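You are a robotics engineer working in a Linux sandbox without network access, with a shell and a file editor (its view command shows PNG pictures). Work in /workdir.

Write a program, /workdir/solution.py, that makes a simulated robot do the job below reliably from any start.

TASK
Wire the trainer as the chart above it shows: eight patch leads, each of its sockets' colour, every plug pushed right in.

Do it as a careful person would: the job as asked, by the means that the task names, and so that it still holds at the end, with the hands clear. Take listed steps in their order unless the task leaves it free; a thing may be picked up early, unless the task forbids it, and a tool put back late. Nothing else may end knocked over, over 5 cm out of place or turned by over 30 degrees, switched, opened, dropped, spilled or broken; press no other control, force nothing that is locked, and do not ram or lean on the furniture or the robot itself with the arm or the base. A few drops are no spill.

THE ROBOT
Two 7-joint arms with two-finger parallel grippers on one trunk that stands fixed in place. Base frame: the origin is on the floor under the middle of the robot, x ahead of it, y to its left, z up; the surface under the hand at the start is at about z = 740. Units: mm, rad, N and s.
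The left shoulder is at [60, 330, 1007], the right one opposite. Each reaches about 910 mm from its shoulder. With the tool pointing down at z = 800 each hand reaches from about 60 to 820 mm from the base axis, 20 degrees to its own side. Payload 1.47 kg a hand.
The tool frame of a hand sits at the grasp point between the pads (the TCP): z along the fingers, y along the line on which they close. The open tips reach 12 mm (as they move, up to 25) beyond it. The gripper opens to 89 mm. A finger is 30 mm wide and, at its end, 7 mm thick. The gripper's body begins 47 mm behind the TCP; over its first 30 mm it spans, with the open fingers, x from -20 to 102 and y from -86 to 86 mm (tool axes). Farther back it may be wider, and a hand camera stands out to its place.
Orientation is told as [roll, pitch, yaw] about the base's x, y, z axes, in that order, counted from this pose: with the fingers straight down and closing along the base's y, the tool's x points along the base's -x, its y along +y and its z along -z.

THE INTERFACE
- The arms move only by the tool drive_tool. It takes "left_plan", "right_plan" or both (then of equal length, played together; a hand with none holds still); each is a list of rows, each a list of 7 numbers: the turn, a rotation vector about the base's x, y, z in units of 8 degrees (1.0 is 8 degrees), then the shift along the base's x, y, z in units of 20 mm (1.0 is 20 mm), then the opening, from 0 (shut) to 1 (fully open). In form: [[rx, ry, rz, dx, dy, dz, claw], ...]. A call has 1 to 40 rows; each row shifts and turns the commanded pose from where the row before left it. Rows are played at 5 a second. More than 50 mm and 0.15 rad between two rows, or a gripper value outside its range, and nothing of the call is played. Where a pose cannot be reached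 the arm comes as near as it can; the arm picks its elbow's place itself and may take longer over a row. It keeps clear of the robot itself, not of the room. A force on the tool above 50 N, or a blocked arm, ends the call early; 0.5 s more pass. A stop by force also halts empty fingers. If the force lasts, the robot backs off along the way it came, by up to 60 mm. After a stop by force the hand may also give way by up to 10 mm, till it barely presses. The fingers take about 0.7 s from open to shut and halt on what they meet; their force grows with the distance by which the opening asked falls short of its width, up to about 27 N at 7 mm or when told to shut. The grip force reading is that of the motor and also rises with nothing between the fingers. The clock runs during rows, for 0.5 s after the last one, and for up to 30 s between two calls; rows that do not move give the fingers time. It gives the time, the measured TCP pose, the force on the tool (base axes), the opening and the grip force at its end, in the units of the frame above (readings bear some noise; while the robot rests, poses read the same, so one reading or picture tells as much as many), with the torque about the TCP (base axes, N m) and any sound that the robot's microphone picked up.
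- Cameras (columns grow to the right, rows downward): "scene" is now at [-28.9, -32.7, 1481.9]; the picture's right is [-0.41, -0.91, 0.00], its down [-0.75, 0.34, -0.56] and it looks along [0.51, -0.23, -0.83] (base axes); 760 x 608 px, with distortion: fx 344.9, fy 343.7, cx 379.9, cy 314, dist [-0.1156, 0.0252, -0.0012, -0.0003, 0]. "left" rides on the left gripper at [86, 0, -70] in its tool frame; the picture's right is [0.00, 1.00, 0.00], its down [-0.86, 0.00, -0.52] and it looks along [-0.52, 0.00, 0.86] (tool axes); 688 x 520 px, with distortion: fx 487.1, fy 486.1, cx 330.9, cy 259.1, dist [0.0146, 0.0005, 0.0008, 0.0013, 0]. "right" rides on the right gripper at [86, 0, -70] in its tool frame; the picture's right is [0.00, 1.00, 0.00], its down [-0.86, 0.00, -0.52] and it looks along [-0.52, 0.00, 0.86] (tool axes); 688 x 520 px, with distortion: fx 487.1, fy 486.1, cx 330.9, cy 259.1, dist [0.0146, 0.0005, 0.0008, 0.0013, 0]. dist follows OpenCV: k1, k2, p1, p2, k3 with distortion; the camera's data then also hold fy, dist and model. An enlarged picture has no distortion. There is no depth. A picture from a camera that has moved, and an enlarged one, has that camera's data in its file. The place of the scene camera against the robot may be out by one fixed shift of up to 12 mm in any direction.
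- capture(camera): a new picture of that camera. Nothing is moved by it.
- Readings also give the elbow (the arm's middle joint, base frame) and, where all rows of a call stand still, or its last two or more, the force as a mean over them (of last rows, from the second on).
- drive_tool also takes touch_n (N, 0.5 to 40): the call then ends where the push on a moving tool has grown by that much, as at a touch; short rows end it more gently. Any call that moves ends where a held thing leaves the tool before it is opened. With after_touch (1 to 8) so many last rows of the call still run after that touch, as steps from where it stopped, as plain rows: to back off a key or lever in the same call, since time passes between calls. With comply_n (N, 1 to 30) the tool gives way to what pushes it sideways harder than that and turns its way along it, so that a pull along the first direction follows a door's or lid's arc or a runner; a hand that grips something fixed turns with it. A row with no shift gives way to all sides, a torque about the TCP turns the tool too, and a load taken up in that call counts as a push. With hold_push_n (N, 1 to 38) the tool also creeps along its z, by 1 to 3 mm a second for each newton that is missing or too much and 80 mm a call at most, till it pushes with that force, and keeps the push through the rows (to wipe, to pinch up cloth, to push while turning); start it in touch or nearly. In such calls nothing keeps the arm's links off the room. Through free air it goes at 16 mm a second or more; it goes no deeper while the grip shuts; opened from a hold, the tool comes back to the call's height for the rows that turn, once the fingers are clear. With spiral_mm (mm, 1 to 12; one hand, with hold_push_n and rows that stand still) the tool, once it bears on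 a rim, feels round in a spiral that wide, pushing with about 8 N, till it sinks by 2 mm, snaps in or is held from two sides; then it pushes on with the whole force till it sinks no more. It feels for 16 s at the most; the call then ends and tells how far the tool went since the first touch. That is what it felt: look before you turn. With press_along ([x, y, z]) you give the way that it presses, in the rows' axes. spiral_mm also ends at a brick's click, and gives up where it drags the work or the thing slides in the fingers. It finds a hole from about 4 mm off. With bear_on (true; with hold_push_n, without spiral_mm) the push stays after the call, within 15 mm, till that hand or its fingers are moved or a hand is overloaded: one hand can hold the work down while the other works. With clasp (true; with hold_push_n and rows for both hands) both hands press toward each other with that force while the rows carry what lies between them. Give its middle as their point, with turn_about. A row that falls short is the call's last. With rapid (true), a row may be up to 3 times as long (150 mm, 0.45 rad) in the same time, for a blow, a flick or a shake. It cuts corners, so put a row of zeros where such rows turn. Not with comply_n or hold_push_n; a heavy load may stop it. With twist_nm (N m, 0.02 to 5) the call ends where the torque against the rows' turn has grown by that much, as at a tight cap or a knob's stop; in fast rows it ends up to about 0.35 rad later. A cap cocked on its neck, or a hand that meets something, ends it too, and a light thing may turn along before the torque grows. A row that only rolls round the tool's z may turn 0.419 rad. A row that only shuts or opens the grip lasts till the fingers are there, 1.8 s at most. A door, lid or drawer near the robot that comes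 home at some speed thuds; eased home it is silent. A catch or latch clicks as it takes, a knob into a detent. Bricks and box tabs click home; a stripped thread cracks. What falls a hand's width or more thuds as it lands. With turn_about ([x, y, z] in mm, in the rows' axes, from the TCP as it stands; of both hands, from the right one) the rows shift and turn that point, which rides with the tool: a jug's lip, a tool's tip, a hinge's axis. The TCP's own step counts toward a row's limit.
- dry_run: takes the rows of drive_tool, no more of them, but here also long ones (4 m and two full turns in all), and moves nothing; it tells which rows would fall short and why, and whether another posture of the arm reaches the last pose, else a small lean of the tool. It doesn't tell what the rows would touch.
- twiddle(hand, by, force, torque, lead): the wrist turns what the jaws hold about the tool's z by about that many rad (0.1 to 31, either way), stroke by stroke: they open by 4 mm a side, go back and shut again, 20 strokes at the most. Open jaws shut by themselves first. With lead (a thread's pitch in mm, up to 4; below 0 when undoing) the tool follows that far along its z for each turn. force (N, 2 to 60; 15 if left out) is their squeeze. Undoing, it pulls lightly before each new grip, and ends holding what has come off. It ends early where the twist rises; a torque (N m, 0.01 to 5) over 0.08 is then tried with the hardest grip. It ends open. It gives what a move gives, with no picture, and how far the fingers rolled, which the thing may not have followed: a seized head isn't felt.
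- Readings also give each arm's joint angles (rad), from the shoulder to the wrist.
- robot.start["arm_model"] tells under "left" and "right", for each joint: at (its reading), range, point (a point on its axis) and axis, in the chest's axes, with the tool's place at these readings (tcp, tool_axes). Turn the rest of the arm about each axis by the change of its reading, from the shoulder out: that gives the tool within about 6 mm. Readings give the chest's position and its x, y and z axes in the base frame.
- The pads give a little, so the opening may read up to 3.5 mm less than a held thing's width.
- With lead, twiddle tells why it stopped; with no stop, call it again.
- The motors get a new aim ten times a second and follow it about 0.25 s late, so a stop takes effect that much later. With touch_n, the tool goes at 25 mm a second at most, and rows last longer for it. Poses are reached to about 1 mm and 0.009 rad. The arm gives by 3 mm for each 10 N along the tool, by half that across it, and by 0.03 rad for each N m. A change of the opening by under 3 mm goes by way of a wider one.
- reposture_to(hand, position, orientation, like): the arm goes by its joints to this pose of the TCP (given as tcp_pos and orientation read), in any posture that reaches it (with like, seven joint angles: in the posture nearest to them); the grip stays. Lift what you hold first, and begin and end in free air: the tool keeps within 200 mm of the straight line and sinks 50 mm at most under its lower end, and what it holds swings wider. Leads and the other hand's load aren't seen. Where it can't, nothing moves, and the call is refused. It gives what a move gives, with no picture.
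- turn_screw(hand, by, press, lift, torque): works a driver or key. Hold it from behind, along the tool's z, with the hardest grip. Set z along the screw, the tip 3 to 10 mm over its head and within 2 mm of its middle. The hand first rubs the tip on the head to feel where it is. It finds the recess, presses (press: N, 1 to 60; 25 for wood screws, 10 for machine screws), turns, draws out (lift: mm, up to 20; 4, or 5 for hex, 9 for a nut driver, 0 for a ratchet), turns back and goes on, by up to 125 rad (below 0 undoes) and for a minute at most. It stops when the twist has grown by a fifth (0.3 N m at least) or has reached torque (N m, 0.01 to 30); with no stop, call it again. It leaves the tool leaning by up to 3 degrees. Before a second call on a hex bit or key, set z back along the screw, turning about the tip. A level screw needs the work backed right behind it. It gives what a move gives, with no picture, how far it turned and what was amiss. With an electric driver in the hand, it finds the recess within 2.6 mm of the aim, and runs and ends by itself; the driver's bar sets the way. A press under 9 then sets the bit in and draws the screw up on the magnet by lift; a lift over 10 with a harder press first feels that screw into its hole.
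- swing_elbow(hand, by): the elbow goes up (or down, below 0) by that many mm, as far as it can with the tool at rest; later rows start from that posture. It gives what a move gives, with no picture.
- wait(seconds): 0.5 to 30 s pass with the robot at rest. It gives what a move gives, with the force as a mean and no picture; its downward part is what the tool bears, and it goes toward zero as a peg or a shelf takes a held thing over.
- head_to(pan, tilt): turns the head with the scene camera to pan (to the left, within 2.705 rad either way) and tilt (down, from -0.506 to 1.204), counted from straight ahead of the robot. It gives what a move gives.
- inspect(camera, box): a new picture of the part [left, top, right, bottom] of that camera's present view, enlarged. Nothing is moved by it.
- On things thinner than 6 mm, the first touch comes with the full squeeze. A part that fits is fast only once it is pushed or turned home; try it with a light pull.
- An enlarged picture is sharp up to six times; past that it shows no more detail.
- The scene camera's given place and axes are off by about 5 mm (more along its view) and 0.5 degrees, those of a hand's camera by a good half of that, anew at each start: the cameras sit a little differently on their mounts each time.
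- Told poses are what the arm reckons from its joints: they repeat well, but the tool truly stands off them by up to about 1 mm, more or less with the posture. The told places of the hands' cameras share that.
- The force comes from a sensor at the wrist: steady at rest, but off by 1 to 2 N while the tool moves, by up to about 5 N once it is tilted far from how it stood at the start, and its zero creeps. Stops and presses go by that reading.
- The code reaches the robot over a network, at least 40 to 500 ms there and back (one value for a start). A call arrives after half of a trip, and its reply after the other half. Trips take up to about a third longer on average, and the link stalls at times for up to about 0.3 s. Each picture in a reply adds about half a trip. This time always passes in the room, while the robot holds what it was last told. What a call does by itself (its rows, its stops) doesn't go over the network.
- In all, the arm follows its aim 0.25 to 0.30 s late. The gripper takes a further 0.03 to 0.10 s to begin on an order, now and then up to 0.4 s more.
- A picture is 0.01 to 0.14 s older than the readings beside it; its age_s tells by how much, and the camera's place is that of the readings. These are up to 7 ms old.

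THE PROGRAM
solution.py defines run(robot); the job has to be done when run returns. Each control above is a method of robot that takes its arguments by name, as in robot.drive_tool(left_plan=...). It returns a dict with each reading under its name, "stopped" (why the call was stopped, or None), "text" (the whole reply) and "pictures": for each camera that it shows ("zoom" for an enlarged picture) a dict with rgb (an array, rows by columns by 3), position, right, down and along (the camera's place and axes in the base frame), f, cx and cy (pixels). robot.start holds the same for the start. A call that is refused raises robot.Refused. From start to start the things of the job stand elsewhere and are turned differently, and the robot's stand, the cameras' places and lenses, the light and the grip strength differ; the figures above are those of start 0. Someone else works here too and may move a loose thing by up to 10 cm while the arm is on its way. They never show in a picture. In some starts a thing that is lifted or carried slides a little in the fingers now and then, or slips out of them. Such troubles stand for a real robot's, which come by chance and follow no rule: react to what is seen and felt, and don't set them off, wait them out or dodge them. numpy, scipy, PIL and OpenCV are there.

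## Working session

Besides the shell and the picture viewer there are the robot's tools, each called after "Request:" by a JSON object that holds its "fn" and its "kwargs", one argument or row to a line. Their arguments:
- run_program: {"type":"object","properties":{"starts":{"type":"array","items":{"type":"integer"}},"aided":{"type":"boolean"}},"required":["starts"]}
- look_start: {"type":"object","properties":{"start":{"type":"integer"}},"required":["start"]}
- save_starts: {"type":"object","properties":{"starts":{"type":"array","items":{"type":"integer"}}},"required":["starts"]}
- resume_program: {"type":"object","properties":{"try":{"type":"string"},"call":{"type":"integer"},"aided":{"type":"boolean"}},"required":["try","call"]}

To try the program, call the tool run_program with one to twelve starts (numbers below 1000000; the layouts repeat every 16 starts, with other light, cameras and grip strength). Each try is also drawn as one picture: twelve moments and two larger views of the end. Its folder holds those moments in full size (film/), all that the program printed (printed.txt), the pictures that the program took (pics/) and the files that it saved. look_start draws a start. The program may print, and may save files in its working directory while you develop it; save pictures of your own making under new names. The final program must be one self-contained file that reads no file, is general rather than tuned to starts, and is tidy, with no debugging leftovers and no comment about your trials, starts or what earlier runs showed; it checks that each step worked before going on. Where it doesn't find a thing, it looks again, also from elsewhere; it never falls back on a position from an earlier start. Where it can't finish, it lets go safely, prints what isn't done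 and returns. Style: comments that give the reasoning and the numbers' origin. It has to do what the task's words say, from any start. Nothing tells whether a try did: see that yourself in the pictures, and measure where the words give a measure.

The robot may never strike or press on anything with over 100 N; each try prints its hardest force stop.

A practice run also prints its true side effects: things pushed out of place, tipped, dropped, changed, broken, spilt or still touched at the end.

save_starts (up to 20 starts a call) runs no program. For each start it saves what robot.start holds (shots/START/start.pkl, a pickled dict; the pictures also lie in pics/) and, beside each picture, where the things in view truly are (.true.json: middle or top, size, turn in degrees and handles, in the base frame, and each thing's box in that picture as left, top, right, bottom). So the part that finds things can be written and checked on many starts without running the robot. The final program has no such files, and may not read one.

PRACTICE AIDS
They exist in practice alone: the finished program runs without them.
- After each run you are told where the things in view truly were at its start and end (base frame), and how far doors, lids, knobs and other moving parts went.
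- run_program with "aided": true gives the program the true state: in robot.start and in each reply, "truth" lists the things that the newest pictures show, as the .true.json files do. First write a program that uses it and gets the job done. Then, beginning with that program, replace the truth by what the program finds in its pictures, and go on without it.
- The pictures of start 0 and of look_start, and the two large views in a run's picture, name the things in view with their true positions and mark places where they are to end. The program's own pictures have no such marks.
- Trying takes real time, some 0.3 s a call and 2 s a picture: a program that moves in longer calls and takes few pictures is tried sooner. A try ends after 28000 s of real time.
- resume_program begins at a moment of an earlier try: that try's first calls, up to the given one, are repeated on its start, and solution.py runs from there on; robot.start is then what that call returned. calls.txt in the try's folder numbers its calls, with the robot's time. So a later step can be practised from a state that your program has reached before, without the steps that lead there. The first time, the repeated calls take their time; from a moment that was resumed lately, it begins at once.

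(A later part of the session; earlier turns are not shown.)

```bash
cd /workdir && cat src/60_job.py | sed -n 1,420p
```

```text
# How a lead is handled on the way to its first socket: the arm's plan, the poses that lift the lead,
# carry it over and lay its free plug down, and that plug as it is to lie.
Laying = namedtuple("Laying", "cost plan lift over lay free")


class Lead:
    """One line of the chart."""

    def __init__(self, upper, lower, colour):
        self.upper, self.lower, self.colour = upper, lower, colour
        # Once finished, it hangs in a loop over these lower sockets, and a plug put in there
        # afterwards would pinch its cord. So it waits for them with one plug on the bench.
        self.span = set(range(min(lower, upper + 8), max(lower, upper + 8) + 1))
        self.free = None        # its plug on the bench, as last seen or as it was laid
        self.setbacks = 0


class Job:
    """Each lead is lifted by one plug, which goes into the lower socket; on the way there its other
    plug is laid in front of the trainer, from where it is later taken to the upper socket. So one
    hand is enough for a lead, and the two take turns."""

    def __init__(self, robot):
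        self.rig = Rig(robot)
        self.litter = Litter()
        self.colours, self.leads = [None] * 16, []
        self.plugged = set()        # sockets that have their plug
        self.begun = []             # leads in the order in which they were laid out
        self.failed = []            # (plug as it lay, grip) of each try to take one that failed
        self.missed = []            # ways into sockets that failed
        self.tried = []             # places to which plugs have been moved
        self.grip, self.held = USUAL, None      # the last grip, and its plug in the tool's axes
        self.near = {}              # hand: the bench frame as its camera last saw it from close by
        self.trouble = None         # the last setback

    @property
    def bench(self):
        return self.rig.bench

    def anchor(self, lead):
        """The socket of a lead that has just one plug in, else None."""
        ends = self.plugged & {lead.upper, lead.lower}
        return ends.pop() if len(ends) == 1 else None

    def waiting(self, colour=None):
        return [lead for lead in self.begun if self.anchor(lead) is not None and colour in (None, lead.colour)]

    def owned(self, plug):
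        return any(plug.matches(lead.free) for lead in self.waiting())

    def set_plugged(self, sockets):
        """A cord arcs out of its plug, and a finished lead's loop stands about 85 mm off the face."""
        self.plugged = sockets
        spheres = [(SOCKETS[s] + 60 * FACE_N, 40) for s in sockets] + [
            ((SOCKETS[lead.upper] + SOCKETS[lead.lower]) / 2 + [-85, 0, 25], 60)
            for lead in self.leads if {lead.upper, lead.lower} <= sockets]
        self.rig.cords = np.array([[*self.bench.point(centre), radius] for centre, radius in spheres]).reshape(-1, 4)

    # ---- finding the trainer and reading the chart ----

    def wide_views(self):
        """Pictures in which to seek the trainer, from more and more places."""
        rig = self.rig
        view = View(rig.robot.start["pictures"]["scene"])
        middle = [*view.size * 0.25, *view.size * 0.75]
        yield view
        yield rig.zoom(middle)
        for hand in HANDS:
            yield rig.look(hand)
        for hand in HANDS:
            # The hands start high over the bench, and may be what hides it.
            rig.drive(hand, [shifted(rig.pose(hand), [-30, 130 * SIDE[hand], 20])])
            yield rig.look(hand)
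        yield rig.zoom(middle)
        for tilt in (0.9, 0.6):
            for pan in (0.0, 0.45, -0.45, 0.9, -0.9):
                rig.call("head_to", pan=pan, tilt=tilt)
                yield rig.zoom(middle)

    def note_colours(self, view, bench):
        self.colours = [new or old for old, new in zip(self.colours, socket_colours(view, bench))]

    def find_bench(self):
        """Find the trainer roughly, then to a millimetre with a hand's camera."""
        rig = self.rig
        rough = next((b for b in (find_trainer(v, BENCH_Z) for v in self.wide_views()) if b), None)
        if rough is None:
            raise Setback("the trainer isn't in sight")
        rig.bench = Bench([*rough.origin[:2], BENCH_Z], rough.yaw)
        first = HANDS[int(rough.origin[1] < 0)]
        for (distance, aside), hand in itertools.product(((420, 30), (470, 70)), (first, OTHER[first])):
            self.begin(hand)
            view = rig.look_at(hand, self.bench.point([-60, aside * SIDE[hand], 50]), distance, (30, 15, 45), 40)
            bench = view and find_trainer(view, BENCH_Z)
            if bench:
                self.note_colours(view, bench)
                rig.bench = refit_bench(bench, [(view, ring_pixels(view, bench, self.colours))])
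                self.litter.note(view, self.bench, ())
                DEV_log("bench", self.bench.origin, np.degrees(self.bench.yaw))  # DEV
                return
        raise Setback("no hand's camera could make out the sockets")

    def scene_view(self, corners):
        """An enlarged picture of these bench-frame points, with the head turned to them."""
        rig, corners = self.rig, self.bench.point(corners)
        way = corners.mean(0) - View(rig.robot.start["pictures"]["scene"]).eye
        rig.call("head_to", pan=float(np.arctan2(way[1], way[0])),
                 tilt=float(min(1.2, np.arctan2(-way[2], np.hypot(*way[:2])))))
        view = View(rig.picture("scene"))
        uv = view.project(corners)
        return rig.zoom([*np.maximum(uv.min(0) - 8, 0), *np.minimum(uv.max(0) + 8, view.size)])

    def learn_chart(self):
        for hand in HANDS:
            self.park(hand)
        corners = [(x, y, z) for x, z in ((BOX_FRONT, 20), (BENCH_BACK, 440)) for y in (-CHART_SIDE, CHART_SIDE)]
        for hand in (None,) + HANDS:
            if hand is None:
                view = self.scene_view(corners)
                # The scene camera's place is too uncertain to go by the bench frame of the hands.
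                bench = find_trainer(view, BENCH_Z) or self.bench
            else:
                self.begin(hand)
                view = self.rig.look_at(hand, self.bench.point(CHART_FOOT + 90 * CHART_UP), 500, (60, 50, 70))
                bench = self.bench
            if view:
                self.note_colours(view, bench)
                self.leads = [Lead(upper, lower, self.colours[lower]) for upper, lower in read_chart(view, bench, self.colours)]
                if self.leads:
                    return
        raise Setback("the chart can't be read")

    # ---- taking turns ----

    def park(self, hand):
        """Put a hand high up at its own side, out of the other one's way and out of the picture."""
        if hand not in self.rig.parked and self.rig.reach(hand, [
                ((self.bench.point([x, y * SIDE[hand], 350]), TOOL_DOWN), (560 - y) / 80 + abs(x + 150) / 150)
                for x in (-60, -150, -260) for y in (560, 490, 420)]):
            self.rig.parked.add(hand)

    def begin(self, hand):
        self.park(OTHER[hand])
        self.rig.parked.discard(hand)

    def hands(self, y=0.0):
        """The hands, the better one first for work at this y of the bench frame: near the middle
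        that which is out, else that of the side."""
        return sorted(HANDS, key=lambda hand: 200 * (hand in self.rig.parked) - y * SIDE[hand])

    def go(self, hand, poses, speed=150.0, **options):
        """Drive through the poses, and make sure that the tool got there."""
        rig = self.rig
        if not rig.drive(hand, poses, speed, **options):
            raise Setback("the %s hand was stopped: %s" % (hand, rig.now["stopped"]))
        position, axes = rig.pose(hand)
        if np.linalg.norm(position - poses[-1][0]) > 6 or angle_between(axes, poses[-1][1]) > 0.06:
            raise Setback("the %s hand fell short of its pose" % hand)

    def holding(self, hand):
        """A plug's 13 mm read as about 12 between the pads."""
        return self.rig.claw[hand] == 0 and self.rig.width(hand) > 9

    def check_hold(self, hand):
        if not self.holding(hand):
            raise Setback("the %s plug slipped out of the fingers" % self.held.colour)

    # ---- plugs on the bench ----

    def survey(self, spot, distance=440, **options):
        """Look at a part of the bench. Returns the picture and the plugs that lie there."""
        view = None
        for hand in self.hands(spot[1]):
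            if view is None:
                self.begin(hand)
                view = self.rig.look_at(hand, self.bench.point([*spot, 0]), distance, **options)
        found = self.litter.note(view, self.bench, self.plugged) if view else []
        DEV_log("survey", np.round(spot), " ".join("%s(%d,%d) %.2f c%d/%d" % (p.colour[0], *self.bench.local(p.face)[:2], p.outline, *crowding(p)) for p in found))  # DEV
        return view, found

    def hand_room(self, pose):
        """How far the gripper's body and camera stay from the plugs that are in, and their cords' first stretch."""
        centres, radii = map(np.array, zip(*Arm.HAND_BALLS[:-2]))
        plugs = self.bench.point(SOCKETS[list(self.plugged), None] + np.outer([20, 40, 60], FACE_N)).reshape(-1, 1, 3)
        return (np.linalg.norm(pose[0] + centres @ pose[1].T - plugs, axis=2) - radii).min(initial=np.inf)

    def failures(self, plug, grip=None):
        """How often it has failed to take a plug as it lies now, by this grip or by any."""
        return sum(plug.matches(other, 8) and (grip is None or grip[:3] == tried[:3]) for other, tried in self.failed)

    def grips(self, plug, for_socket=True):
        """The grips that have room round a lying plug, as (cost, grip), best first. For a socket it has
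        to sit in the fingers as usual. Just to move it any grip will do, and an upright one keeps
        the camera well off the cord."""
        slants, twists, behinds = (([SLANT], [0], [GRIP_BEHIND]) if for_socket else
                                   ((90, 75, 105, 60, 120), (0, -18, 18, -35, 35, 180, 162, 198), (GRIP_BEHIND, 8, -2, 28)))
        found = []
        for slant, twist in itertools.product(slants, twists):
            options = []
            for behind, opening in itertools.product(behinds, (OPEN, NARROW)):
                grip = Grip(slant, twist, behind)
                # Turned by a degree, the 30 mm of a pad need 0.6 mm more room for the plug.
                grip = grip._replace(opening=opening + 0.6 * abs(skew(grip)))
                cords, high = crowding(plug, grip)
                if high < 8 and bite(grip) > 9 and not self.failures(plug, grip):
                    options.append((cords / 12 + (opening < OPEN) / 2 + abs(slant - slants[0]) / 30 + abs(skew(grip)) / 12
                                    + (twist > 90) + 2 * askew(grip) + abs(behind - GRIP_BEHIND) / 25 + self.under_loops(plug.at(behind)), grip))
            found += sorted(options)[:1]
        return sorted(o for o in found if o[0] < 7 or not for_socket)

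    def under_loops(self, point):
        """A cost for fingers that come down where the loops of finished leads may hang over the bench."""
        x, y, _ = self.bench.local(point)
        near = any({lead.upper, lead.lower} <= self.plugged and abs(y - SOCKETS[[lead.upper, lead.lower], 1].mean()) < 90
                   for lead in self.leads)
        return near * np.clip((x + 170) / 20, 0, 2.5)

    def plan_taking(self, hand, plug, grip, onward=()):
        """A plan from over a lying plug, round it, and on through further poses."""
        grasp = grasp_pose(plug, self.bench, grip)
        if min(self.hand_room(shifted(grasp, height * UP)) for height in (0, 35, 70)) < 12:
            return Plan.none(hand)
        return self.rig.plan(hand, [hover_pose(grasp), shifted(grasp, 75 * UP), grasp, *onward])

    def look_closely(self, hand, plug):
        """A lying plug as seen from just over it. Its own cord may stand up between it and the camera;
        a step to the side then uncovers it."""
        rig, hover, sightings = self.rig, self.rig.aim[hand], []
        for aside in (0, 14, -14):
            if aside:
                self.go(hand, [shifted(hover, aside * hover[1][:, 1] + 10 * UP)], 80)
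            view = rig.look(hand)
            sightings += [p for p in lying_plugs(view, self.bench, self.plugged, [plug.colour]) if p.matches(plug)]
            DEV_log("close look", [((p.face - plug.face)[:2].round(1).tolist(), round(p.outline, 2)) for p in sightings])  # DEV
            if any(p.outline > 0.6 for p in sightings):
                break
        if not sightings and coloured(view, plug, [plug.colour]) < 0.9:
            raise Setback("the %s plug isn't where it was" % plug.colour)
        return max(sightings, key=lambda p: p.outline, default=plug)

    def take(self, plug, grip, plan, cord=False):
        """Pick up a lying plug, or a stretch of cord, till it is clear of the bench."""
        rig, hand = self.rig, plan.hand
        self.begin(hand)
        self.failed.append((plug, grip))
        DEV_log("take", hand, plug.colour, self.bench.local(plug.face), plug.pin, grip, crowding(plug, grip), plan.cost)  # DEV
        if abs(rig.claw[hand] * FULL_OPEN - grip.opening) > 1:
            rig.grip(hand, grip.opening)
        if not rig.travel(hand, plan.first, plan.costs):
            raise Setback("no way to the %s plug" % plug.colour)
        plug = plug if cord else self.look_closely(hand, plug)
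        grasp = grasp_pose(plug, self.bench, grip)
        # Straight down, so that the camera doesn't shove the plug along by its cord, and by feel,
        # since a finger may get into a hanging loop.
        self.go(hand, [shifted(grasp, 75 * UP)], 110)
        if not rig.drive(hand, [shifted(grasp, 8 * UP)], 25, touch_n=4.0) and rig.pose(hand)[0][2] - grasp[0][2] > 9:
            raise Setback("the fingers came down on something")
        self.close_on(hand, plug, grip, cord)
        self.failed.pop()

    def touch_down(self, hand, plug, grip, blind):
        """From just over the bench: feel for it, with the fingers round a plug. Returns their pose. The
        camera may press on the cord, which shoves the plug along; then they follow it."""
        rig = self.rig
        for _ in range(4):
            grasp = grasp_pose(plug, self.bench, grip)
            rig.drive(hand, [shifted(grasp, -5 * UP)], 15, touch_n=2.0)
            off = rig.pose(hand)[0] - grasp[0]
            DEV_log("touch", off)  # DEV
            likely = Plug(plug.colour, plug.face + np.clip(off, -2, 2.5), plug.pin)
            seen = not blind and plug_at_hand(rig.look(hand), likely) or likely
            # A plug that sits well is seen 2 mm ahead of its place from a slant of 60 degrees, give or take 2.
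            ahead, aside = np.array([plug.pin, np.cross(UP, plug.pin)]) @ (seen.at(grip.behind) - likely.at(grip.behind))
            ahead -= 4 * np.cos(np.radians(grip.slant)) * (seen is not likely)
            turned = np.degrees(np.arcsin(np.cross(plug.pin, seen.pin)[2]))
            if max(abs(ahead), abs(aside)) < 4.5 and abs(turned) < 13:
                if off[2] > 5.5:
                    raise Setback("the fingers came down on something")
                return grasp
            if ahead < -20 and rig.width(hand) < RELEASE:       # its face has to get back in between the pads
                rig.grip(hand, NARROW)
            plug = Plug(plug.colour, plug.at(-ahead) + aside * np.cross(UP, plug.pin), plug.pin).turned(
                turned - np.clip(turned, -6, 6), grip.behind)
            DEV_log("follow %.1f %.1f %.0f" % (ahead, aside, turned))  # DEV
            height = (off[2] + 4) * UP
            rig.drive(hand, [shifted(grasp, height), shifted(grasp_pose(plug, self.bench, grip), height)], 25, touch_n=4.0)
        raise Setback("the %s plug keeps sliding from between the fingers" % plug.colour)

    def close_on(self, hand, plug, grip, cord=False):
        """From just over the bench: shut the fingers on a plug or a cord, and lift it clear."""
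        rig = self.rig
        grasp = self.touch_down(hand, plug, grip, blind=cord or grip.twist != 0 or grip.slant > 90)
        rig.grip(hand, 0)
        # On a plug's cone they would close further, and on a plug and a cord less far.
        if not (1 < rig.width(hand) < 5.5 if cord else 11.2 < rig.width(hand) < 14):
            rig.grip(hand, grip.opening)
            raise Setback("the fingers didn't close on the %s lead alone" % plug.colour)
        self.grip, self.held = grip, usual_hold(plug.colour, grip)
        self.go(hand, [shifted(grasp, 25 * UP)], 80)

    def put_down(self, hand, grasp):
        """Lower the held plug from just over this pose, let it go and back off."""
        rig = self.rig
        rig.drive(hand, [shifted(grasp, -3 * UP)], 20, touch_n=2.0)
        rig.grip(hand, min(OPEN, self.grip.opening))
        self.go(hand, [shifted(rig.aim[hand], 60 * UP), hover_pose(grasp)], 120)

    def change_grip(self, hand, place):
        """Lower the held plug from just over its place, and take it anew by the usual grip. The fingers
        stay close round it meanwhile, since a cord with a kink would spring it round."""
        rig, bench, before = self.rig, self.bench, grasp_pose(place, self.bench, squared(self.grip))
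        rig.drive(hand, [shifted(before, -3 * UP)], 20, touch_n=2.0)
        rig.grip(hand, CAGE)
        self.go(hand, [shifted(rig.aim[hand], 3 * UP)], 30)
        # It may still slide along itself.
        slid = [(p.face - place.face) @ place.pin for p in lying_plugs(rig.look(hand), bench, self.plugged, [place.colour])
                if p.matches(place, 20) and abs((p.face - place.face) @ np.cross(UP, place.pin)) < 6]
        DEV_log("change grip", np.round(slid, 1), rig.pose(hand)[0] - before[0])  # DEV
        plug = Plug(place.colour, place.at(-min(slid, key=abs, default=0)), place.pin)
        self.go(hand, [shifted(grasp_pose(plug, bench), (rig.aim[hand][0][2] - before[0][2] + 1) * UP)], 40)
        self.close_on(hand, plug, USUAL)

    def carry(self, hand, plug, poses):
        """Carry a plug that has just been taken, and feel for its cord. If that is caught, or plugged
        in after all, the plug is put back. A lead weighs next to nothing, and a socket holds 10 N."""
        rig, passed = self.rig, [self.rig.aim[hand], *poses]
        try:
            self.go(hand, poses, 125, touch_n=6.0)
        except Setback:
            if self.holding(hand):
                self.failed += [(plug, self.grip)] * 2
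                leg = np.argmin([min(np.linalg.norm(p[0] - rig.aim[hand][0]) + 100 * angle_between(p[1], rig.aim[hand][1])
                                     for p in line_of_poses(a, b, 3)) for a, b in zip(passed, passed[1:])])
                self.go(hand, passed[leg::-1], 80, touch_n=15.0)
                self.put_down(hand, shifted(passed[0], -25 * UP))
            raise

    def lanes(self, lead, socket, litter):
        """Where a lead's free plug may be laid while the other is in this socket, as (cost, plug),
        best first: on bare bench in front of the trainer and along it, pointing away from the socket."""
        bench, room, same, options = self.bench, litter.room(), litter.room([lead.colour]), {}
        kin = np.array([other.free.face for other in self.waiting(lead.colour) if other is not lead]).reshape(-1, 3)
        plugs = np.array([p.at(GRIP_BEHIND) for p in litter.plugs]).reshape(-1, 3)
        # A lead that has to wait lies farthest out, on no other lead, and away from the sockets that it waits for.
        waits = np.sign(sum(lead.lower - s for s in lead.span - self.plugged))
        for x, toward, lean, far in itertools.product((-150, -165, -180, -195), (1, -1), (0, 15), (70, 100, 130, 160)):
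            pin = turn(UP, toward * lean) @ [0, toward, 0]
            tail = np.array([x, SOCKETS[socket, 1] + toward * far, BODY_R])
            plug = Plug(lead.colour, bench.point(tail + PLUG_LEN * pin), bench.way(pin))
            body, dragged = (litter.index(bench, plug.at(np.arange(a, b, 8))) for a, b in ((-16, 70), (-PIN_LEN - DRAG, -16)))
            line = lead_line(bench, socket, plug)
            on_others = max(0, 15 - room[litter.index(bench, line)].min()) / 10 + (nearest(plugs, line) < 25).sum()
            cost = (max(0, 42 - room[body].min()) / 5 + max(0, 20 - room[dragged].min()) / 12
                    + max(0, 60 - same[body].min()) / 30 + np.maximum(0, 100 - nearest(kin, plug.face[None])).sum() / 25
                    + max(0, 60 - self.hand_room(grasp_pose(plug, bench))) / 15
                    + max(0, BENCH_FRONT + 50 - (tail + (PLUG_LEN + PIN_LEN + DRAG) * pin)[0]) / 12
                    # At 205 mm from tail to tail the cord has too little slack to curl up behind the plug.
                    + abs(np.linalg.norm(tail - SOCKETS[socket] - PLUG_LEN * FACE_N) - 205) / 22
                    + self.under_loops(plug.at(GRIP_BEHIND))
                    + 0.8 * (far < 160)     # it may land 25 mm nearer, where the camera has no room
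                    + ((x + 195) / 40 + 1.6 * on_others + 1.5 * (toward == waits) if waits else abs(x + 175) / 60 + 0.4 * on_others))
            options.setdefault((toward, far, x < -170), []).append((cost, plug))
        # Of lanes that are much the same to the arm, only the best is kept.
        return sorted((min(alike, key=lambda o: o[0]) for alike in options.values()), key=lambda o: o[0])

    def berths(self, colour, socket, litter, fars=(130, 145, 160, 175, 190)):
        """Where the free plug of the lead in a socket may be set down by hand, as (cost, plug): much as
        in a lane, but it needs no more room than the fingers do."""
        bench, room, options = self.bench, litter.room(), {}
        for x, toward, lean, far in itertools.product(range(-150, -226, -15), (1, -1), (0, 15, 30), fars):
            pin = turn(UP, toward * lean) @ [0, toward, 0]
            tail = np.array([x, SOCKETS[socket, 1] + toward * far, BODY_R])
            plug = Plug(colour, bench.point(tail + PLUG_LEN * pin), bench.way(pin))
            stretch, edge = np.linalg.norm(tail - SOCKETS[socket] - PLUG_LEN * FACE_N), bench.local(plug.face)[0] - BENCH_FRONT
            if stretch < 225 and edge > 25:
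                cost = (max(0, 30 - room[litter.index(bench, plug.at(np.arange(-16, 50, 6)))].min()) / 3
                        + max(0, 50 - self.hand_room(grasp_pose(plug, bench))) / 12 + self.under_loops(plug.at(GRIP_BEHIND))
                        + np.clip(55 - camera_room(bench, plug, socket), 0, 30) / 15
                        + min(abs(stretch - 200), 50) / 25 + max(0, 60 - edge) / 20 + lean / 60)
                options.setdefault((toward, far < 165, x < -180, lean), []).append((cost, plug))
        return [min(alike, key=lambda o: o[0]) for alike in options.values()]

    def places(self, plug):
        """Where a loose plug may be moved to, as (cost, plug): beside or in front of the trainer,
        clear of other leads and pointing toward the middle."""
        bench, room, found = self.bench, self.litter.room(), []
        for x, y, swing in itertools.product(range(-190, -60, 30), range(-375, 400, 30), (0, -20, 20, -45, 45, -90, 90, 135, -135, 180)):
            place = Plug(plug.colour, bench.point([x, y, BODY_R]), turn(UP, swing) @ plug.pin)
            away = np.linalg.norm(place.face - plug.face)
            if (x < -125 or abs(y) > 230) and 80 < away < 400 and bench.local(place.at(PLUG_LEN))[0] > BENCH_FRONT + 40:
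                clear = room[self.litter.index(bench, place.at(np.arange(-10, 50, 10)))].min()
                found.append((away / 120 + max(0, 40 - clear) / 5 + 2 * (1 + bench.way([0, np.sign(y), 0]) @ place.pin), place))
        return found

    def least_turned(self, places, pin):
        """The places in order for a plug that now points along `pin`. Those that it has been laid at
        before, to no avail, come last."""
        return [p for _, p in sorted(places, key=lambda o: o[0] + abs(np.radians(swing(self.bench, pin, o[1].pin)))
                                     + 3 * sum(o[1].matches(p, 40) for p in self.tried))]

    def moves(self, plug, places, usable, hands, to_change=False):
        """Ways to take a plug by any grip that reaches it, and bring it to one of the places at which
        usable(place) holds: (place, grip, poses, plan), the better ones first."""
        grips = [grip for _, grip in self.grips(plug, False)
                 if self.failures(plug) < 5 and not (to_change and (grip.twist > 90 or askew(grip)))]
        takes = [take for hand in hands for take in itertools.islice(
            ((hand, grip) for grip in grips if self.plan_taking(hand, plug, grip).cost < 7), 4)]
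        places = filter(usable, self.least_turned(places, plug.pin)[:24]) if takes else ()
        for place, (hand, grip) in ((p, t) for p in itertools.islice(places, 5) for t in takes):
            poses = moving_poses(self.bench, plug, grip, place)
            plan = self.plan_taking(hand, plug, grip, poses)
            if plan.cost < 7:
                yield place, grip, poses, plan

    def move_plug(self, plug, places, usable):
        """Lay a plug at the best of the usable places. Returns it as it was laid, or None if there is no way."""
        for place, grip, poses, plan in self.moves(plug, places, usable, self.hands(self.bench.local(plug.face)[1])):
            DEV_log("move plug", plug.colour, self.bench.local(plug.face), "to", self.bench.local(place.face), place.pin, tuple(grip), plan.cost)  # DEV
            self.tried.append(place)
            self.take(plug, grip, plan)
```

```bash
cd /workdir && cat src/60_job.py | sed -n 421,931p
```

```text
            self.carry(plan.hand, plug, poses)
            self.put_down(plan.hand, shifted(poses[-1], -16 * UP))
            return place
        return None

    def pull_cord(self, end, near, places):
        """Where a plug can't be gripped or isn't in sight: pinch the cord that runs on from the plug
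        `end`, near a point, lift it and lay it along one of the places. Returns that place, or None."""
        rig, bench = self.rig, self.bench
        spot = np.maximum(bench.local((near + end.face) / 2)[:2], [-110, -np.inf])
        view = self.survey(spot)[0]
        stretches = bare_cords(view, bench, self.plugged, end.colour, near) if view else []
        stretches = ([s for s, tied in zip(stretches, tied_to(view, end, stretches)) if tied]
                     or [s for s in stretches if max(bench.local([s.face, near])[:, 0]) < BENCH_FRONT + 35])
        # Upright fingers pinch best. Leaning ones do it with their corner, 12 mm from their middle.
        pinches = sorted(((k / 2 + abs(slant - 90) / 15 + abs(twist) / 25, stretch.turned(twist + flip, 0),
                           Grip(slant, 0, 12 * np.sign(slant - 90)))
                          for k, stretch in enumerate(stretches[:6]) for slant in (90, 75, 105, 60, 120)
                          for twist in (0, -25, 25, -50, 50) for flip in (0, 180) if slant != 90 or abs(twist) < 50),
                         key=lambda o: o[0])
        for hand, (_, stretch, grip) in itertools.product(self.hands(spot[1]), pinches):
            if self.failures(stretch) or self.plan_taking(hand, stretch, grip).cost > 7:
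                continue
            grasp, length = grasp_pose(stretch, bench, grip), min(np.linalg.norm(stretch.face - near) + 30, 150)
            for place in self.least_turned(places, near - stretch.face)[:6]:
                # The plug hangs, touches down with its pin and falls over as the hand draws back.
                onward = [shifted(grasp, (point - stretch.face) * [1, 1, 0] + height * UP) for point, height in (
                    (stretch.face, 60), (place.at(-PIN_LEN), length + 15), (place.at(length - PIN_LEN), 30))]
                plan = self.plan_taking(hand, stretch, grip, onward)
                if plan.cost < 7:
                    DEV_log("pull cord", end.colour, bench.local(stretch.face), "to", bench.local(place.face), place.pin, tuple(grip), plan.cost)  # DEV
                    self.tried.append(place)
                    self.take(stretch, grip, plan, cord=True)
                    rig.drive(hand, onward, 125, touch_n=4.0)
                    rig.grip(hand, OPEN)
                    return place
        return None

    def set_aside(self, hand, lead):
        """Lay the held plug on the bench, in front of the trainer."""
        rig, bench, anchor = self.rig, self.bench, self.anchor(lead)
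        pose = rig.pose(hand)
        rise = READY - bench.local(pose[0])[2]
        if rise > 20:
            self.go(hand, [shifted(pose, rise * UP)], 25, touch_n=6.0)
        berths = self.berths(lead.colour, lead.lower if anchor is None else anchor, self.litter)
        for place in self.least_turned(berths, pose[1] @ self.held.pin + 2 * pose[1][:, 2]):
            target = grasp_pose(place, bench, squared(self.grip))
            plan = rig.plan(hand, [shifted(target, 130 * UP), shifted(target, 16 * UP)])
            root = place.face if anchor is None else self.tail(anchor)
            if plan.cost < 9 and np.isfinite(rig.swivel_costs(rig.joints(hand)[None], plan, root)).any():
                lead.free = place
                rig.swivel(plan, root)
                self.go(hand, [shifted(target, 16 * UP)], 25, touch_n=6.0)
                self.put_down(hand, target)
                return
        raise Setback("the %s hand can't lay its plug flat" % hand)

    def let_go(self, hand, lead):
        """Where the hand can't be turned to lay its plug flat, it lets go as low as it gets."""
        rig, bench = self.rig, self.bench
        x, _, z = bench.local(rig.pose(hand)[0])
        clear = shifted(rig.aim[hand], bench.way([min(0, -170 - x), 0, max(0, 180 - z)]))
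        rig.drive(hand, [clear], 25, touch_n=6.0)
        rig.drive(hand, [shifted(rig.aim[hand], -bench.local(clear[0])[2] * UP)], 25, touch_n=3.0)
        lead.free = Plug(lead.colour, rig.pose(hand)[0], clear[1] @ self.held.pin)
        rig.grip(hand, OPEN)

    # ---- sockets ----

    def way_in(self, socket, hand):
        """The best way for a hand into a socket, between the plugs already there, or None. It comes
        to the lower row from the side, and to the upper one from half above."""
        held, options = usual_hold(None), []
        for azimuth in (90, 80, 70, 55, 47, 40, 33, 25, 15, 0, -20, -38, -55, -70, -80):
            way = WayIn(self.bench, hand, socket, azimuth * SIDE[hand])
            fingers, body = way.room(self.plugged - {socket}), self.hand_room(way.pose(held, -PIN_LEN))
            misses = sum((w.socket, w.hand) == (socket, hand) and abs(w.azimuth - way.azimuth) < 12 for w in self.missed)
            if fingers > (2.5 if socket < 8 else -1):
                way.cost = (abs(abs(azimuth) - (35 if socket < 8 else 80)) / 20 + 3 * (azimuth < 0) + misses
                            + max(0, 8 - fingers) / 4 + max(0, 12 - body) / 3)
                options.append(way)
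        best = None
        for way in sorted(options, key=lambda w: w.cost):
            if way.cost < (best.cost if best else 12):
                way.plan = self.rig.plan(hand, [way.entry(), *way.in_and_out(held)], keep=30)
                way.cost += way.plan.cost
                best = way if way.cost < (best.cost if best else 12) else best
        DEV_log("way in", socket, hand, best and (round(best.cost, 1), best.azimuth))  # DEV
        return best

    def ways_in(self, socket):
        ways = [way for way in (self.way_in(socket, hand) for hand in HANDS) if way]
        if not ways:
            raise Setback("neither hand can get at socket %d" % socket)
        return sorted(ways, key=lambda way: way.cost)

    def line_up(self, way):
        """From the standoff, measure the socket and how the plug sits in the fingers."""
        rig, hand = self.rig, way.hand
        bench, held = self.near.get(hand, self.bench), None
        free = [s for s in range(16) if s not in self.plugged and np.linalg.norm(SOCKETS[s] - SOCKETS[way.socket]) < 130]
        # The lead's own cord may hide the socket; a step to the side uncovers it.
        for aside in (0, 13, -13):
            self.go(hand, [way.standoff(self.held, aside)], 80)
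            self.check_hold(hand)
            view = rig.look(hand)
            held = held or gripped_plug(view, rig.pose(hand), usual_hold(self.held.colour))
            rings = ring_pixels(view, bench, self.colours, free)
            if rings:
                bench = self.near[hand] = refit_bench(bench, [(view, rings)], free_yaw=False)
            way.hole = bench.point(SOCKETS[way.socket])
            if way.socket in rings:
                way.hole = view.on_plane(rings[way.socket], way.hole, way.out)[0]
            DEV_log("rings", list(rings), "bench", bench.origin - self.bench.origin, "hole", way.hole - bench.point(SOCKETS[way.socket]))  # DEV
            if held and (way.socket in rings or len(rings) > 3):
                break
        self.held = held if held and abs(slant_of(held) - SLANT) < 15 else usual_hold(self.held.colour)

    def tip(self, way):
        """The held pin's tip from the socket's mouth: how deep in, how far back, how far aside."""
        position, axes = self.rig.pose(way.hand)
        return np.array([-way.out, way.back, way.aside]) @ (position + axes @ self.held.at(-PIN_LEN) - way.hole)

    def probe(self, way, hops):
        """Feel for the socket at each of the offsets in turn. Returns the one at which the pin went in.
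        The pin is lifted between tries, since sliding it over the face turns the plug in the fingers."""
        rig, hand, clear = self.rig, way.hand, 9.0
        for hop in hops:
            self.go(hand, [way.pose(self.held, clear, *hop)], 60)
            before = self.tip(way)  # DEV
            # A pin that misses stops dead at the face; one that is in slides on with 2 to 3 N.
            rig.drive(hand, [way.pose(self.held, -9, *hop)], 9, touch_n=6.0)
            DEV_log("probe", hop, "from", before, "to", self.tip(way), "F", np.array([-way.out, way.back, way.aside]) @ rig.force(hand))  # DEV
            self.check_hold(hand)
            if self.tip(way)[0] > 5:
                return hop
            clear = 4.5 - self.tip(way)[0]
            self.go(hand, [way.pose(self.held, clear, *hop)], 40)
        return None

    def push(self, way, hop, zero):
        """Push the plug on in steps, till it has snapped in and bears well over the 10 N that this takes,
        or bears 24 N, or something stands on the face. Returns whether it does: the pin, if it hasn't gone
        on at all, or the fingers' corners, once they have slid 6 mm along the plug. The arm yields sideways
        under the load, which would wedge the pin, so each step takes back what it has yielded; much of that
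        gets a step of its own."""
        rig, hand, on_face = self.rig, way.hand, False
        tip = first = self.tip(way)
        aim = np.r_[tip[0], hop]
        for _ in range(10):
            off = np.clip(hop - tip[1:], -2, 2)
            aim += np.r_[4 * (np.linalg.norm(off) < 1.6), 0.8 * off]
            if not rig.drive(hand, [way.pose(self.held, -aim[0], *aim[1:])], 12):
                break
            tip, load, snapped = self.tip(way), (rig.force(hand) - zero) @ way.out, "snap" in rig.sounds
            DEV_log("stage", "snap" in rig.sounds, aim, tip, "F", np.array([-way.out, way.back, way.aside]) @ (rig.force(hand) - zero))  # DEV
            on_face = tip[0] > PIN_LEN + 4.3 or load > 12 and tip[0] < first[0] + 2 and not snapped
            if on_face or load > (14 if snapped else 24):
                break
        rig.drive(hand, [way.pose(self.held, -self.tip(way)[0], *hop)], 25)
        DEV_log("push", "snap" in rig.sounds, self.tip(way), "F", np.array([-way.out, way.back, way.aside]) @ (rig.force(hand) - zero))  # DEV
        return on_face

    def seat(self, way, hop, zero):
        """Push a plug whose pin has found the socket right in, and let go. Where the fingers slide on
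        it, they take a fresh hold further back."""
        rig, hand = self.rig, way.hand
        for count in range(5):
            on_face, snapped = self.push(way, hop, zero), "snap" in rig.sounds
            if on_face and not snapped and count == 0:
                break       # the pin may be beside the socket, so the plug mustn't be let go
            rig.grip(hand, RELEASE)
            DEV_truth(self, way)  # DEV
            if snapped and (not on_face or count > 0):
                return
            self.go(hand, [way.pose(self.held, -min(self.tip(way)[0], PIN_LEN - 1), *hop)], 20)
            rig.grip(hand, 0)
            self.check_hold(hand)
        raise Setback("the %s plug didn't snap into socket %d" % (self.held.colour, way.socket))

    def plug_in(self, way):
        # The socket takes a pin from a little under 2 mm off.
        for hops in ([(1.8, 0), (-1.8, 0), (0, 1.8), (0, -1.8)], [(2.2, 2.2), (-2.2, -2.2), (2.2, -2.2), (-2.2, 2.2)]):
            self.line_up(way)
            self.rig.sounds, zero = self.rig.sounds.replace("snap", ""), self.rig.force(way.hand)
            hop = self.probe(way, [(0, 0)] + hops)
            if hop:
                return self.seat(way, hop, zero)
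        raise Setback("the pin didn't go into socket %d" % way.socket)

    def insert(self, way):
        """From the entry: put the held plug right in and let go, or else bring it back there."""
        rig, hand = self.rig, way.hand
        try:
            self.plug_in(way)
        except Setback:
            self.missed.append(way)
            if self.holding(hand):
                self.go(hand, [way.pose(self.held, 12), way.standoff(self.held), way.entry()], 60)
            raise
        self.set_plugged(self.plugged | {way.socket})
        seen, clear = way.way_out(rig.aim[hand])
        self.go(hand, [seen], 90)
        rig.look(hand)  # DEV
        self.go(hand, [clear], 130, opening=OPEN)

    def check_sockets(self):
        """Look down on the trainer, and strike off the sockets that have lost their plug: those whose
        place is bare from each of two sides."""
        rig, lost, seen = self.rig, set(self.plugged), set()
        rig.sounds = ""
        for aside in (40, -40):
            for hand in self.hands() if lost else ():
                self.begin(hand)
                # The fingers hide what lies beyond the middle of the picture.
                view = rig.look_at(hand, self.bench.point([50, aside, FACE_Z]), 400, (15, 25, 5))
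                if view:
                    fingers, plugs = hull_mask(view, view.fingers), {s: seated_plug(self.bench, s) for s in lost}
                    DEV_log("sockets", " ".join("%d:%.2f" % (s, coloured(view, p, COLOURS)) for s, p in plugs.items()))  # DEV
                    shown = {s for s, p in plugs.items() if view.shows(p.at(25), 10) and not view.sample(fingers, p.rims()[None]).any()}
                    lost -= {s for s in shown if coloured(view, plugs[s], COLOURS) > 0.45}
                    seen |= shown
                    break
        self.set_plugged(self.plugged - (lost & seen))

    # ---- a lead's first end ----

    def plan_lead(self, lead, plug, way, seconds):
        """Plan to lift a lead by this lying plug, lay the other one where it can be taken to the
        second socket, and go into the first. Returns the best Laying, or None."""
        bench, best = self.bench, None
        # Lifted from over it, the other plug leaves the bench without a swing; but the reach may be too short for that.
        mate = (self.litter.joined(bench, plug)[1] + [plug])[0]
        for inward in (0, 70, 140):
            lift = lifting_poses(bench, plug, mate.face - bench.way([inward, 0, 0]))
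            plan = self.plan_taking(way.hand, plug, USUAL, lift) if lift else Plan.none(way.hand)
            if plan.cost < 6:
                break
        else:
            return None
        # The hanging plug is lower than the trainer and its cords, so it goes round the corner.
        x = bench.local(plan.pose[0])[0]
        round_corner = [shifted(plan.pose, bench.way([-150 - x, 0, 0]))] if x > -110 else []
        plan = self.rig.extend(plan, round_corner)
        for cost, free in self.lanes(lead, way.socket, self.litter.without(bench, plug)):
            if best and cost > best.cost - 0.5 or plan.cost == np.inf:
                break
            # If it can't be taken from there by the usual grip, it will cost a change of grip.
            cost += min(6, *(self.plan_carrying(free, second, way.socket).cost + (second.hand != way.hand)
                             for second in seconds)) / 3
< truncated lines 252-254 >
... heading in HEADINGS:
                pin = bench.way(turn(UP, -np.sign(way.azimuth) * heading)[:, 0])
                lay = laying_poses(bench, free, pin) + [hanging_pose(bench, way.ready(free), pin, READY)]
                whole = self.rig.link(self.rig.extend(plan, lay), way.plan, free.at(PLUG_LEN))
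                if whole.cost < 9 and (best is None or cost + whole.cost / 2 < best.cost):
                    best = Laying(cost + whole.cost / 2, whole, lift, round_corner + lay[:1], lay[1:], free)
                if whole.cost < 2:
                    break
        return best

    def loose_plugs(self, lead):
        """The plugs of a lead's colour that belong to no plugged lead, in one part of the bench after
        another. The side of its socket comes first."""
        # The fingers hide what lies beyond the middle of a picture, so each search is from other places.
        side, (dx, dy) = np.sign(SOCKETS[lead.lower, 1]), self.rig.rng.uniform(-45, 45, 2) * (lead.setbacks > 0)
        spots = [(x + dx, (y + dy) * side) for x, y in ((-40, 290), (130, 330), (-150, 330), (-130, 0), (30, 520), (-110, -230), (100, -330))]
        if lead.free:       # a lead was on its way to the socket
            spots.insert(0, (-140, (SOCKETS[lead.lower, 1] + self.bench.local(lead.free.face)[1]) / 2))
        for spot in spots:
            found = self.survey(spot)[1]
            for other in self.waiting(lead.colour):
                if not any(other.free.matches(p) for p in self.litter.plugs):
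                    self.find_free_plug(other)
            found = [p for p in found if p.colour == lead.colour and p.outline > 0.55 and not self.owned(p)]
            if found:
                yield sorted(found, key=self.awkwardness)

    def awkwardness(self, plug):
        """A lead whose other plug is free too lies on top. Those near the sockets go first, as that
        clears the strip where free plugs are laid."""
        x, y = self.bench.local(plug.face)[:2]
        return (6 * (1 - plug.outline) + 2 * self.failures(plug) + abs(y) / 200 + max(0, x + 100) / 100
                + sum(min(crowding(mate)[0], 60) / 25 for mate in self.litter.joined(self.bench, plug)[1][:1]))

    def choose_laying(self, lead, plugs, ways, seconds):
        """The best way to begin a lead by one of these plugs, as (plug, grip, way in, Laying), or None."""
        best = (np.inf, None)
        options = [(self.awkwardness(plug) + cost + way.cost / 2, plug, grip, way)
                   for plug in plugs if self.failures(plug) < 3 for cost, grip in self.grips(plug) for way in ways]
        for cost, plug, grip, way in sorted(options, key=lambda o: o[0]):
            laying = cost < best[0] - 1.5 and self.plan_lead(lead, plug, way, seconds)
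            if laying and cost + laying.cost / 2 < best[0]:
                best = (cost + laying.cost / 2, (plug, grip, way, laying))
        return best[1]

    def bring_out(self, plugs, usable):
        """None of these plugs can be taken as it lies: move one to a place at which it can, else to any."""
        return (any(self.move_plug(plug, self.places(plug), test) for test in (usable, bool) for plug in plugs)
                or any(self.pull_cord(plug, plug.face, self.places(plug)) for plug in plugs))

    def first_end(self, lead):
        ways, seconds = self.ways_in(lead.lower), self.ways_in(lead.upper)
        for found in self.loose_plugs(lead):
            choice = self.choose_laying(lead, found, ways, seconds)
            if choice:
                break
            if self.bring_out(found, lambda place: any(self.plan_lead(lead, place, way, seconds) for way in ways)):
                raise Setback("a lead had to be moved first")
        else:
            raise Setback("no %s lead could be taken" % lead.colour)
        plug, grip, way, laying = choice
        DEV_log("lay", self.bench.local(plug.face), round(laying.cost, 1), self.bench.local(laying.free.face), laying.free.pin, "heading", laying.lay[0][1] @ usual_hold(None).pin)  # DEV
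        self.take(plug, grip, laying.plan)
        self.carry(way.hand, plug, laying.lift)
        self.litter, lead.free = self.litter.without(self.bench, plug), laying.free
        self.begun = [other for other in self.begun if other is not lead] + [lead]
        self.go(way.hand, laying.over, 150, gently=True)
        self.go(way.hand, laying.lay, 110)
        self.litter.add(self.bench, laying.free)
        self.rig.swivel(way.plan, laying.free.at(PLUG_LEN))
        self.insert(way)
        # Before anything else is laid beside it, it is noted where the free plug came to lie.
        if self.next_lead() is not lead:
            self.find_free_plug(lead)

    # ---- a lead's second end ----

    def find_free_plug(self, lead):
        """Note where the free plug of a lead with one plug in lies. False if it isn't found.

        Other plugs of its colour may lie near it. It is one that wasn't known as a loose lead's, to
        which the colour runs on from the socket, and near where it should be. Waiting leads of the
        same colour claim their own plugs by the same signs."""
        bench, loose = self.bench, [p for p in self.litter.plugs if not self.owned(p)]

        def doubts(owner, view, found):
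            seated = seated_plug(bench, self.anchor(owner), lead.colour)
            return [min(150, np.linalg.norm(p.face - owner.free.face)) + 100 * (1 - p.outline)
                    + [0, 70, 1000][any(p.matches(q) for q in loose) + (not tied)]
                    + 1000 * (np.linalg.norm(p.at(PLUG_LEN) - seated.at(PLUG_LEN)) > CORD_LEN + 10)
                    for p, tied in zip(found, tied_to(view, seated, found))]

        socket = SOCKETS[self.anchor(lead)]
        middle = (socket + PLUG_LEN * FACE_N + 2 * bench.local(lead.free.face))[:2] / 3
        best = (300, None)
        for spot, distance, tilts in ((middle, 350, (10, 25)), (middle, 440, (30, 15)),
                                      ((-110, socket[1] + 90), 470, (10, 25)), ((-110, socket[1] - 90), 470, (10, 25))):
            view, found = self.survey(spot, distance, tilts=tilts)
            found = [p for p in found if p.colour == lead.colour and p.outline > 0.5]
            if found:
                owners = self.waiting(lead.colour)
                table = np.array([doubts(owner, view, found) for owner in owners])
                table = np.where(table < [[300 if owner is lead else 150] for owner in owners], table, 300)
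                DEV_log("free plug doubts", [o.lower for o in owners], table.round().tolist())  # DEV
                for i, j in zip(*linear_sum_assignment(table)):
                    DEV_log("free plug", owners[i].lower, bench.local(found[j].face), found[j].pin, "expected", bench.local(owners[i].free.face), owners[i].free.pin)  # DEV
                    if table[i, j] < 150:
                        owners[i].free = found[j]
                    if owners[i] is lead and table[i, j] < best[0]:
                        best = (table[i, j], found[j])
            # A doubtful plug is accepted only when all pictures have shown no better one.
            if best[0] < 150:
                break
        lead.free = best[1] or lead.free
        return best[1] is not None

    def tail(self, socket):
        return seated_plug(self.bench, socket).at(PLUG_LEN)

    def carrying_poses(self, plug, way):
        return [shifted(grasp_pose(plug, self.bench), 40 * UP), hanging_pose(self.bench, way.ready(plug), plug.pin, READY)]

    def plan_carrying(self, plug, way, anchor):
        """A plan for taking the free plug of the lead in socket `anchor` to another socket."""
        if camera_room(self.bench, plug, anchor) < 25:
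            return Plan.none(way.hand)
        plan = self.plan_taking(way.hand, plug, USUAL, self.carrying_poses(plug, way))
        return self.rig.link(plan, way.plan, self.tail(anchor))

    def take_as_it_lies(self, plug, ways, anchor):
        """Take a free plug by the usual grip. Returns it and its way in, or None if there is no room for that."""
        best = (np.inf, None)
        options = [(cost + way.cost / 2 + (way.hand in self.rig.parked) / 2, grip, way)
                   for cost, grip in self.grips(plug) for way in ways if cost < 4 and not self.failures(plug)]
        for cost, grip, way in sorted(options, key=lambda o: o[0]):
            plan = self.plan_carrying(plug, way, anchor) if cost < best[0] - 0.5 else Plan.none(way.hand)
            if plan.cost < 9 and cost + plan.cost / 2 < best[0]:
                best = (cost + plan.cost / 2, (grip, way, plan))
        if best[1]:
            grip, way, plan = best[1]
            self.take(plug, grip, plan)
            return plug, way
        return None

    def take_by_berth(self, lead, ways, berths):
        """Take a free plug by any grip, and change to the usual one at a berth. Returns the plug as it lay
        there and its way in, or None if there is no way."""
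        rig, plug, anchor = self.rig, lead.free, self.anchor(lead)
        for way in sorted(ways, key=lambda way: way.cost + (way.hand in rig.parked)):
            for place, grip, poses, plan in self.moves(plug, berths, lambda place: self.plan_carrying(
                    place, way, anchor).cost < 6, [way.hand], to_change=True):
                onward = [grasp_pose(place, self.bench), *self.carrying_poses(place, way)]
                plan = rig.link(rig.extend(plan, onward), way.plan, self.tail(anchor))
                if plan.cost < 9:
                    DEV_log("berth", plug.colour, self.bench.local(plug.face), plug.pin, "to", self.bench.local(place.face), place.pin, tuple(grip), plan.cost)  # DEV
                    self.tried.append(place)
                    self.take(plug, grip, plan)
                    self.carry(way.hand, plug, poses)
                    self.litter, lead.free = self.litter.without(self.bench, plug, 0), place
                    self.change_grip(way.hand, place)
                    return place, way
        return None

    def second_end(self, lead):
        anchor, bench = self.anchor(lead), self.bench
        found = self.find_free_plug(lead)
        plug, ways = lead.free, self.ways_in(lead.upper + lead.lower - anchor)
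        rest = self.litter.without(bench, plug, 0)
        berths = self.berths(lead.colour, anchor, rest)
        taken = found and (self.take_as_it_lies(plug, ways, anchor) or self.take_by_berth(lead, ways, berths))
        if not taken:
            place = found and self.move_plug(plug, berths, lambda place: any(
                self.plan_carrying(place, way, anchor).cost < 6 for way in ways))
            # A plug that isn't in sight most likely hangs over the bench's edge. Held by its cord,
            # a plug can be laid only near its socket.
            near = plug.face if found else bench.point([BENCH_FRONT - 120, SOCKETS[anchor, 1], 0])
            place = place or self.pull_cord(seated_plug(bench, anchor, lead.colour), near, self.berths(lead.colour, anchor, rest, (30, 55)))
            if place:
                self.litter, lead.free = rest, place
            else:
                lead.setbacks += 2      # nothing has changed, so there is little hope in looking again
            raise Setback("the free %s plug couldn't be taken as it lay" % lead.colour)
        plug, way = taken
        self.carry(way.hand, plug, self.carrying_poses(plug, way))
        self.litter = rest
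        self.rig.swivel(way.plan, self.tail(anchor))
        self.insert(way)

    # ---- the whole job ----

    def next_lead(self):
        """Each hand fills its half of the lower row from the middle outward, so that it always comes
        in over empty sockets. A lead is finished as soon as its loop will cover no empty socket
        and no other lead lies on it."""
        todo = [lead for lead in self.leads if not {lead.upper, lead.lower} <= self.plugged and lead.setbacks < PATIENCE]
        waiting = [lead for lead in reversed(self.waiting()) if lead in todo]
        fresh = sorted((lead for lead in todo if lead not in waiting),
                       key=lambda lead: (SOCKETS[lead.lower, 1] > 0, abs(SOCKETS[lead.lower, 1])))
        lines = [lead_line(self.bench, self.anchor(lead), lead.free) for lead in waiting]
        ready = [lead for k, lead in enumerate(waiting) if not any(other.lower in lead.span for other in fresh)
                 and all(nearest(lines[k], later).min() > 15 for later in lines[:k])]
        return (ready + fresh + [None])[0]

    def get_clear(self, lead):
        """After a setback: put down what is held, and take the fingers out of the leads."""
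        rig = self.rig
        for hand in set(HANDS) - rig.parked:
            for step in (self.set_aside, self.let_go):
                if self.holding(hand):
                    self.attempt(step, hand, lead, tidy=False)
            if rig.claw[hand] == 0:
                rig.grip(hand, RELEASE)
            pose = rig.pose(hand)
            if self.bench and self.bench.gap(pose[0]) < 70:
                back = shifted(pose, -55 * pose[1][:, 2] + 10 * UP)
                rig.drive(hand, [back], 60)
                rig.drive(hand, [shifted(back, 50 * UP)], 80)

    def attempt(self, step, *args, tidy=True):
        """Do a step. False after a setback."""
        try:
            step(*args)
            return True
        except Exception as setback:
            DEV_log("SETBACK", setback if isinstance(setback, Setback) else "BUG " + __import__("traceback").format_exc())  # DEV
            self.trouble = setback
            if tidy:
                self.attempt(self.get_clear, *(args or [None]), tidy=False)
            return False

    def wire(self):
        while self.next_lead():
            lead = self.next_lead()
            DEV_log("=== lead", lead.upper, lead.lower, self.anchor(lead))  # DEV
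            lead.setbacks += not self.attempt(self.first_end if self.anchor(lead) is None else self.second_end, lead)
            DEV_shot(self)  # DEV
            # A plug that is pulled out pops.
            if "pop" in self.rig.sounds or not self.next_lead():
                self.attempt(self.check_sockets)

    def run(self):
        if all(any(self.attempt(step) for _ in range(3)) for step in (self.find_bench, self.learn_chart)):
            # The right hand works first, and may lay a plug on the left: see what lies there.
            self.attempt(self.survey, (-80, 230), tidy=False)
            self.wire()
        for hand in HANDS if self.bench else ():
            any(self.attempt(self.park, hand, tidy=False) for _ in range(2))
        DEV_shot(self)  # DEV
        empty = sorted(set(range(16)) - self.plugged)
        if empty:
            print("Not done: no plug in " + ", ".join("%s socket %d" % (("upper", "lower")[s // 8], s % 8 + 1) for s in empty)
                  + " (counted from the left). Last trouble: %s." % self.trouble)
        else:
            print("All eight leads are in.")


def run(robot):
    Job(robot).run()
```

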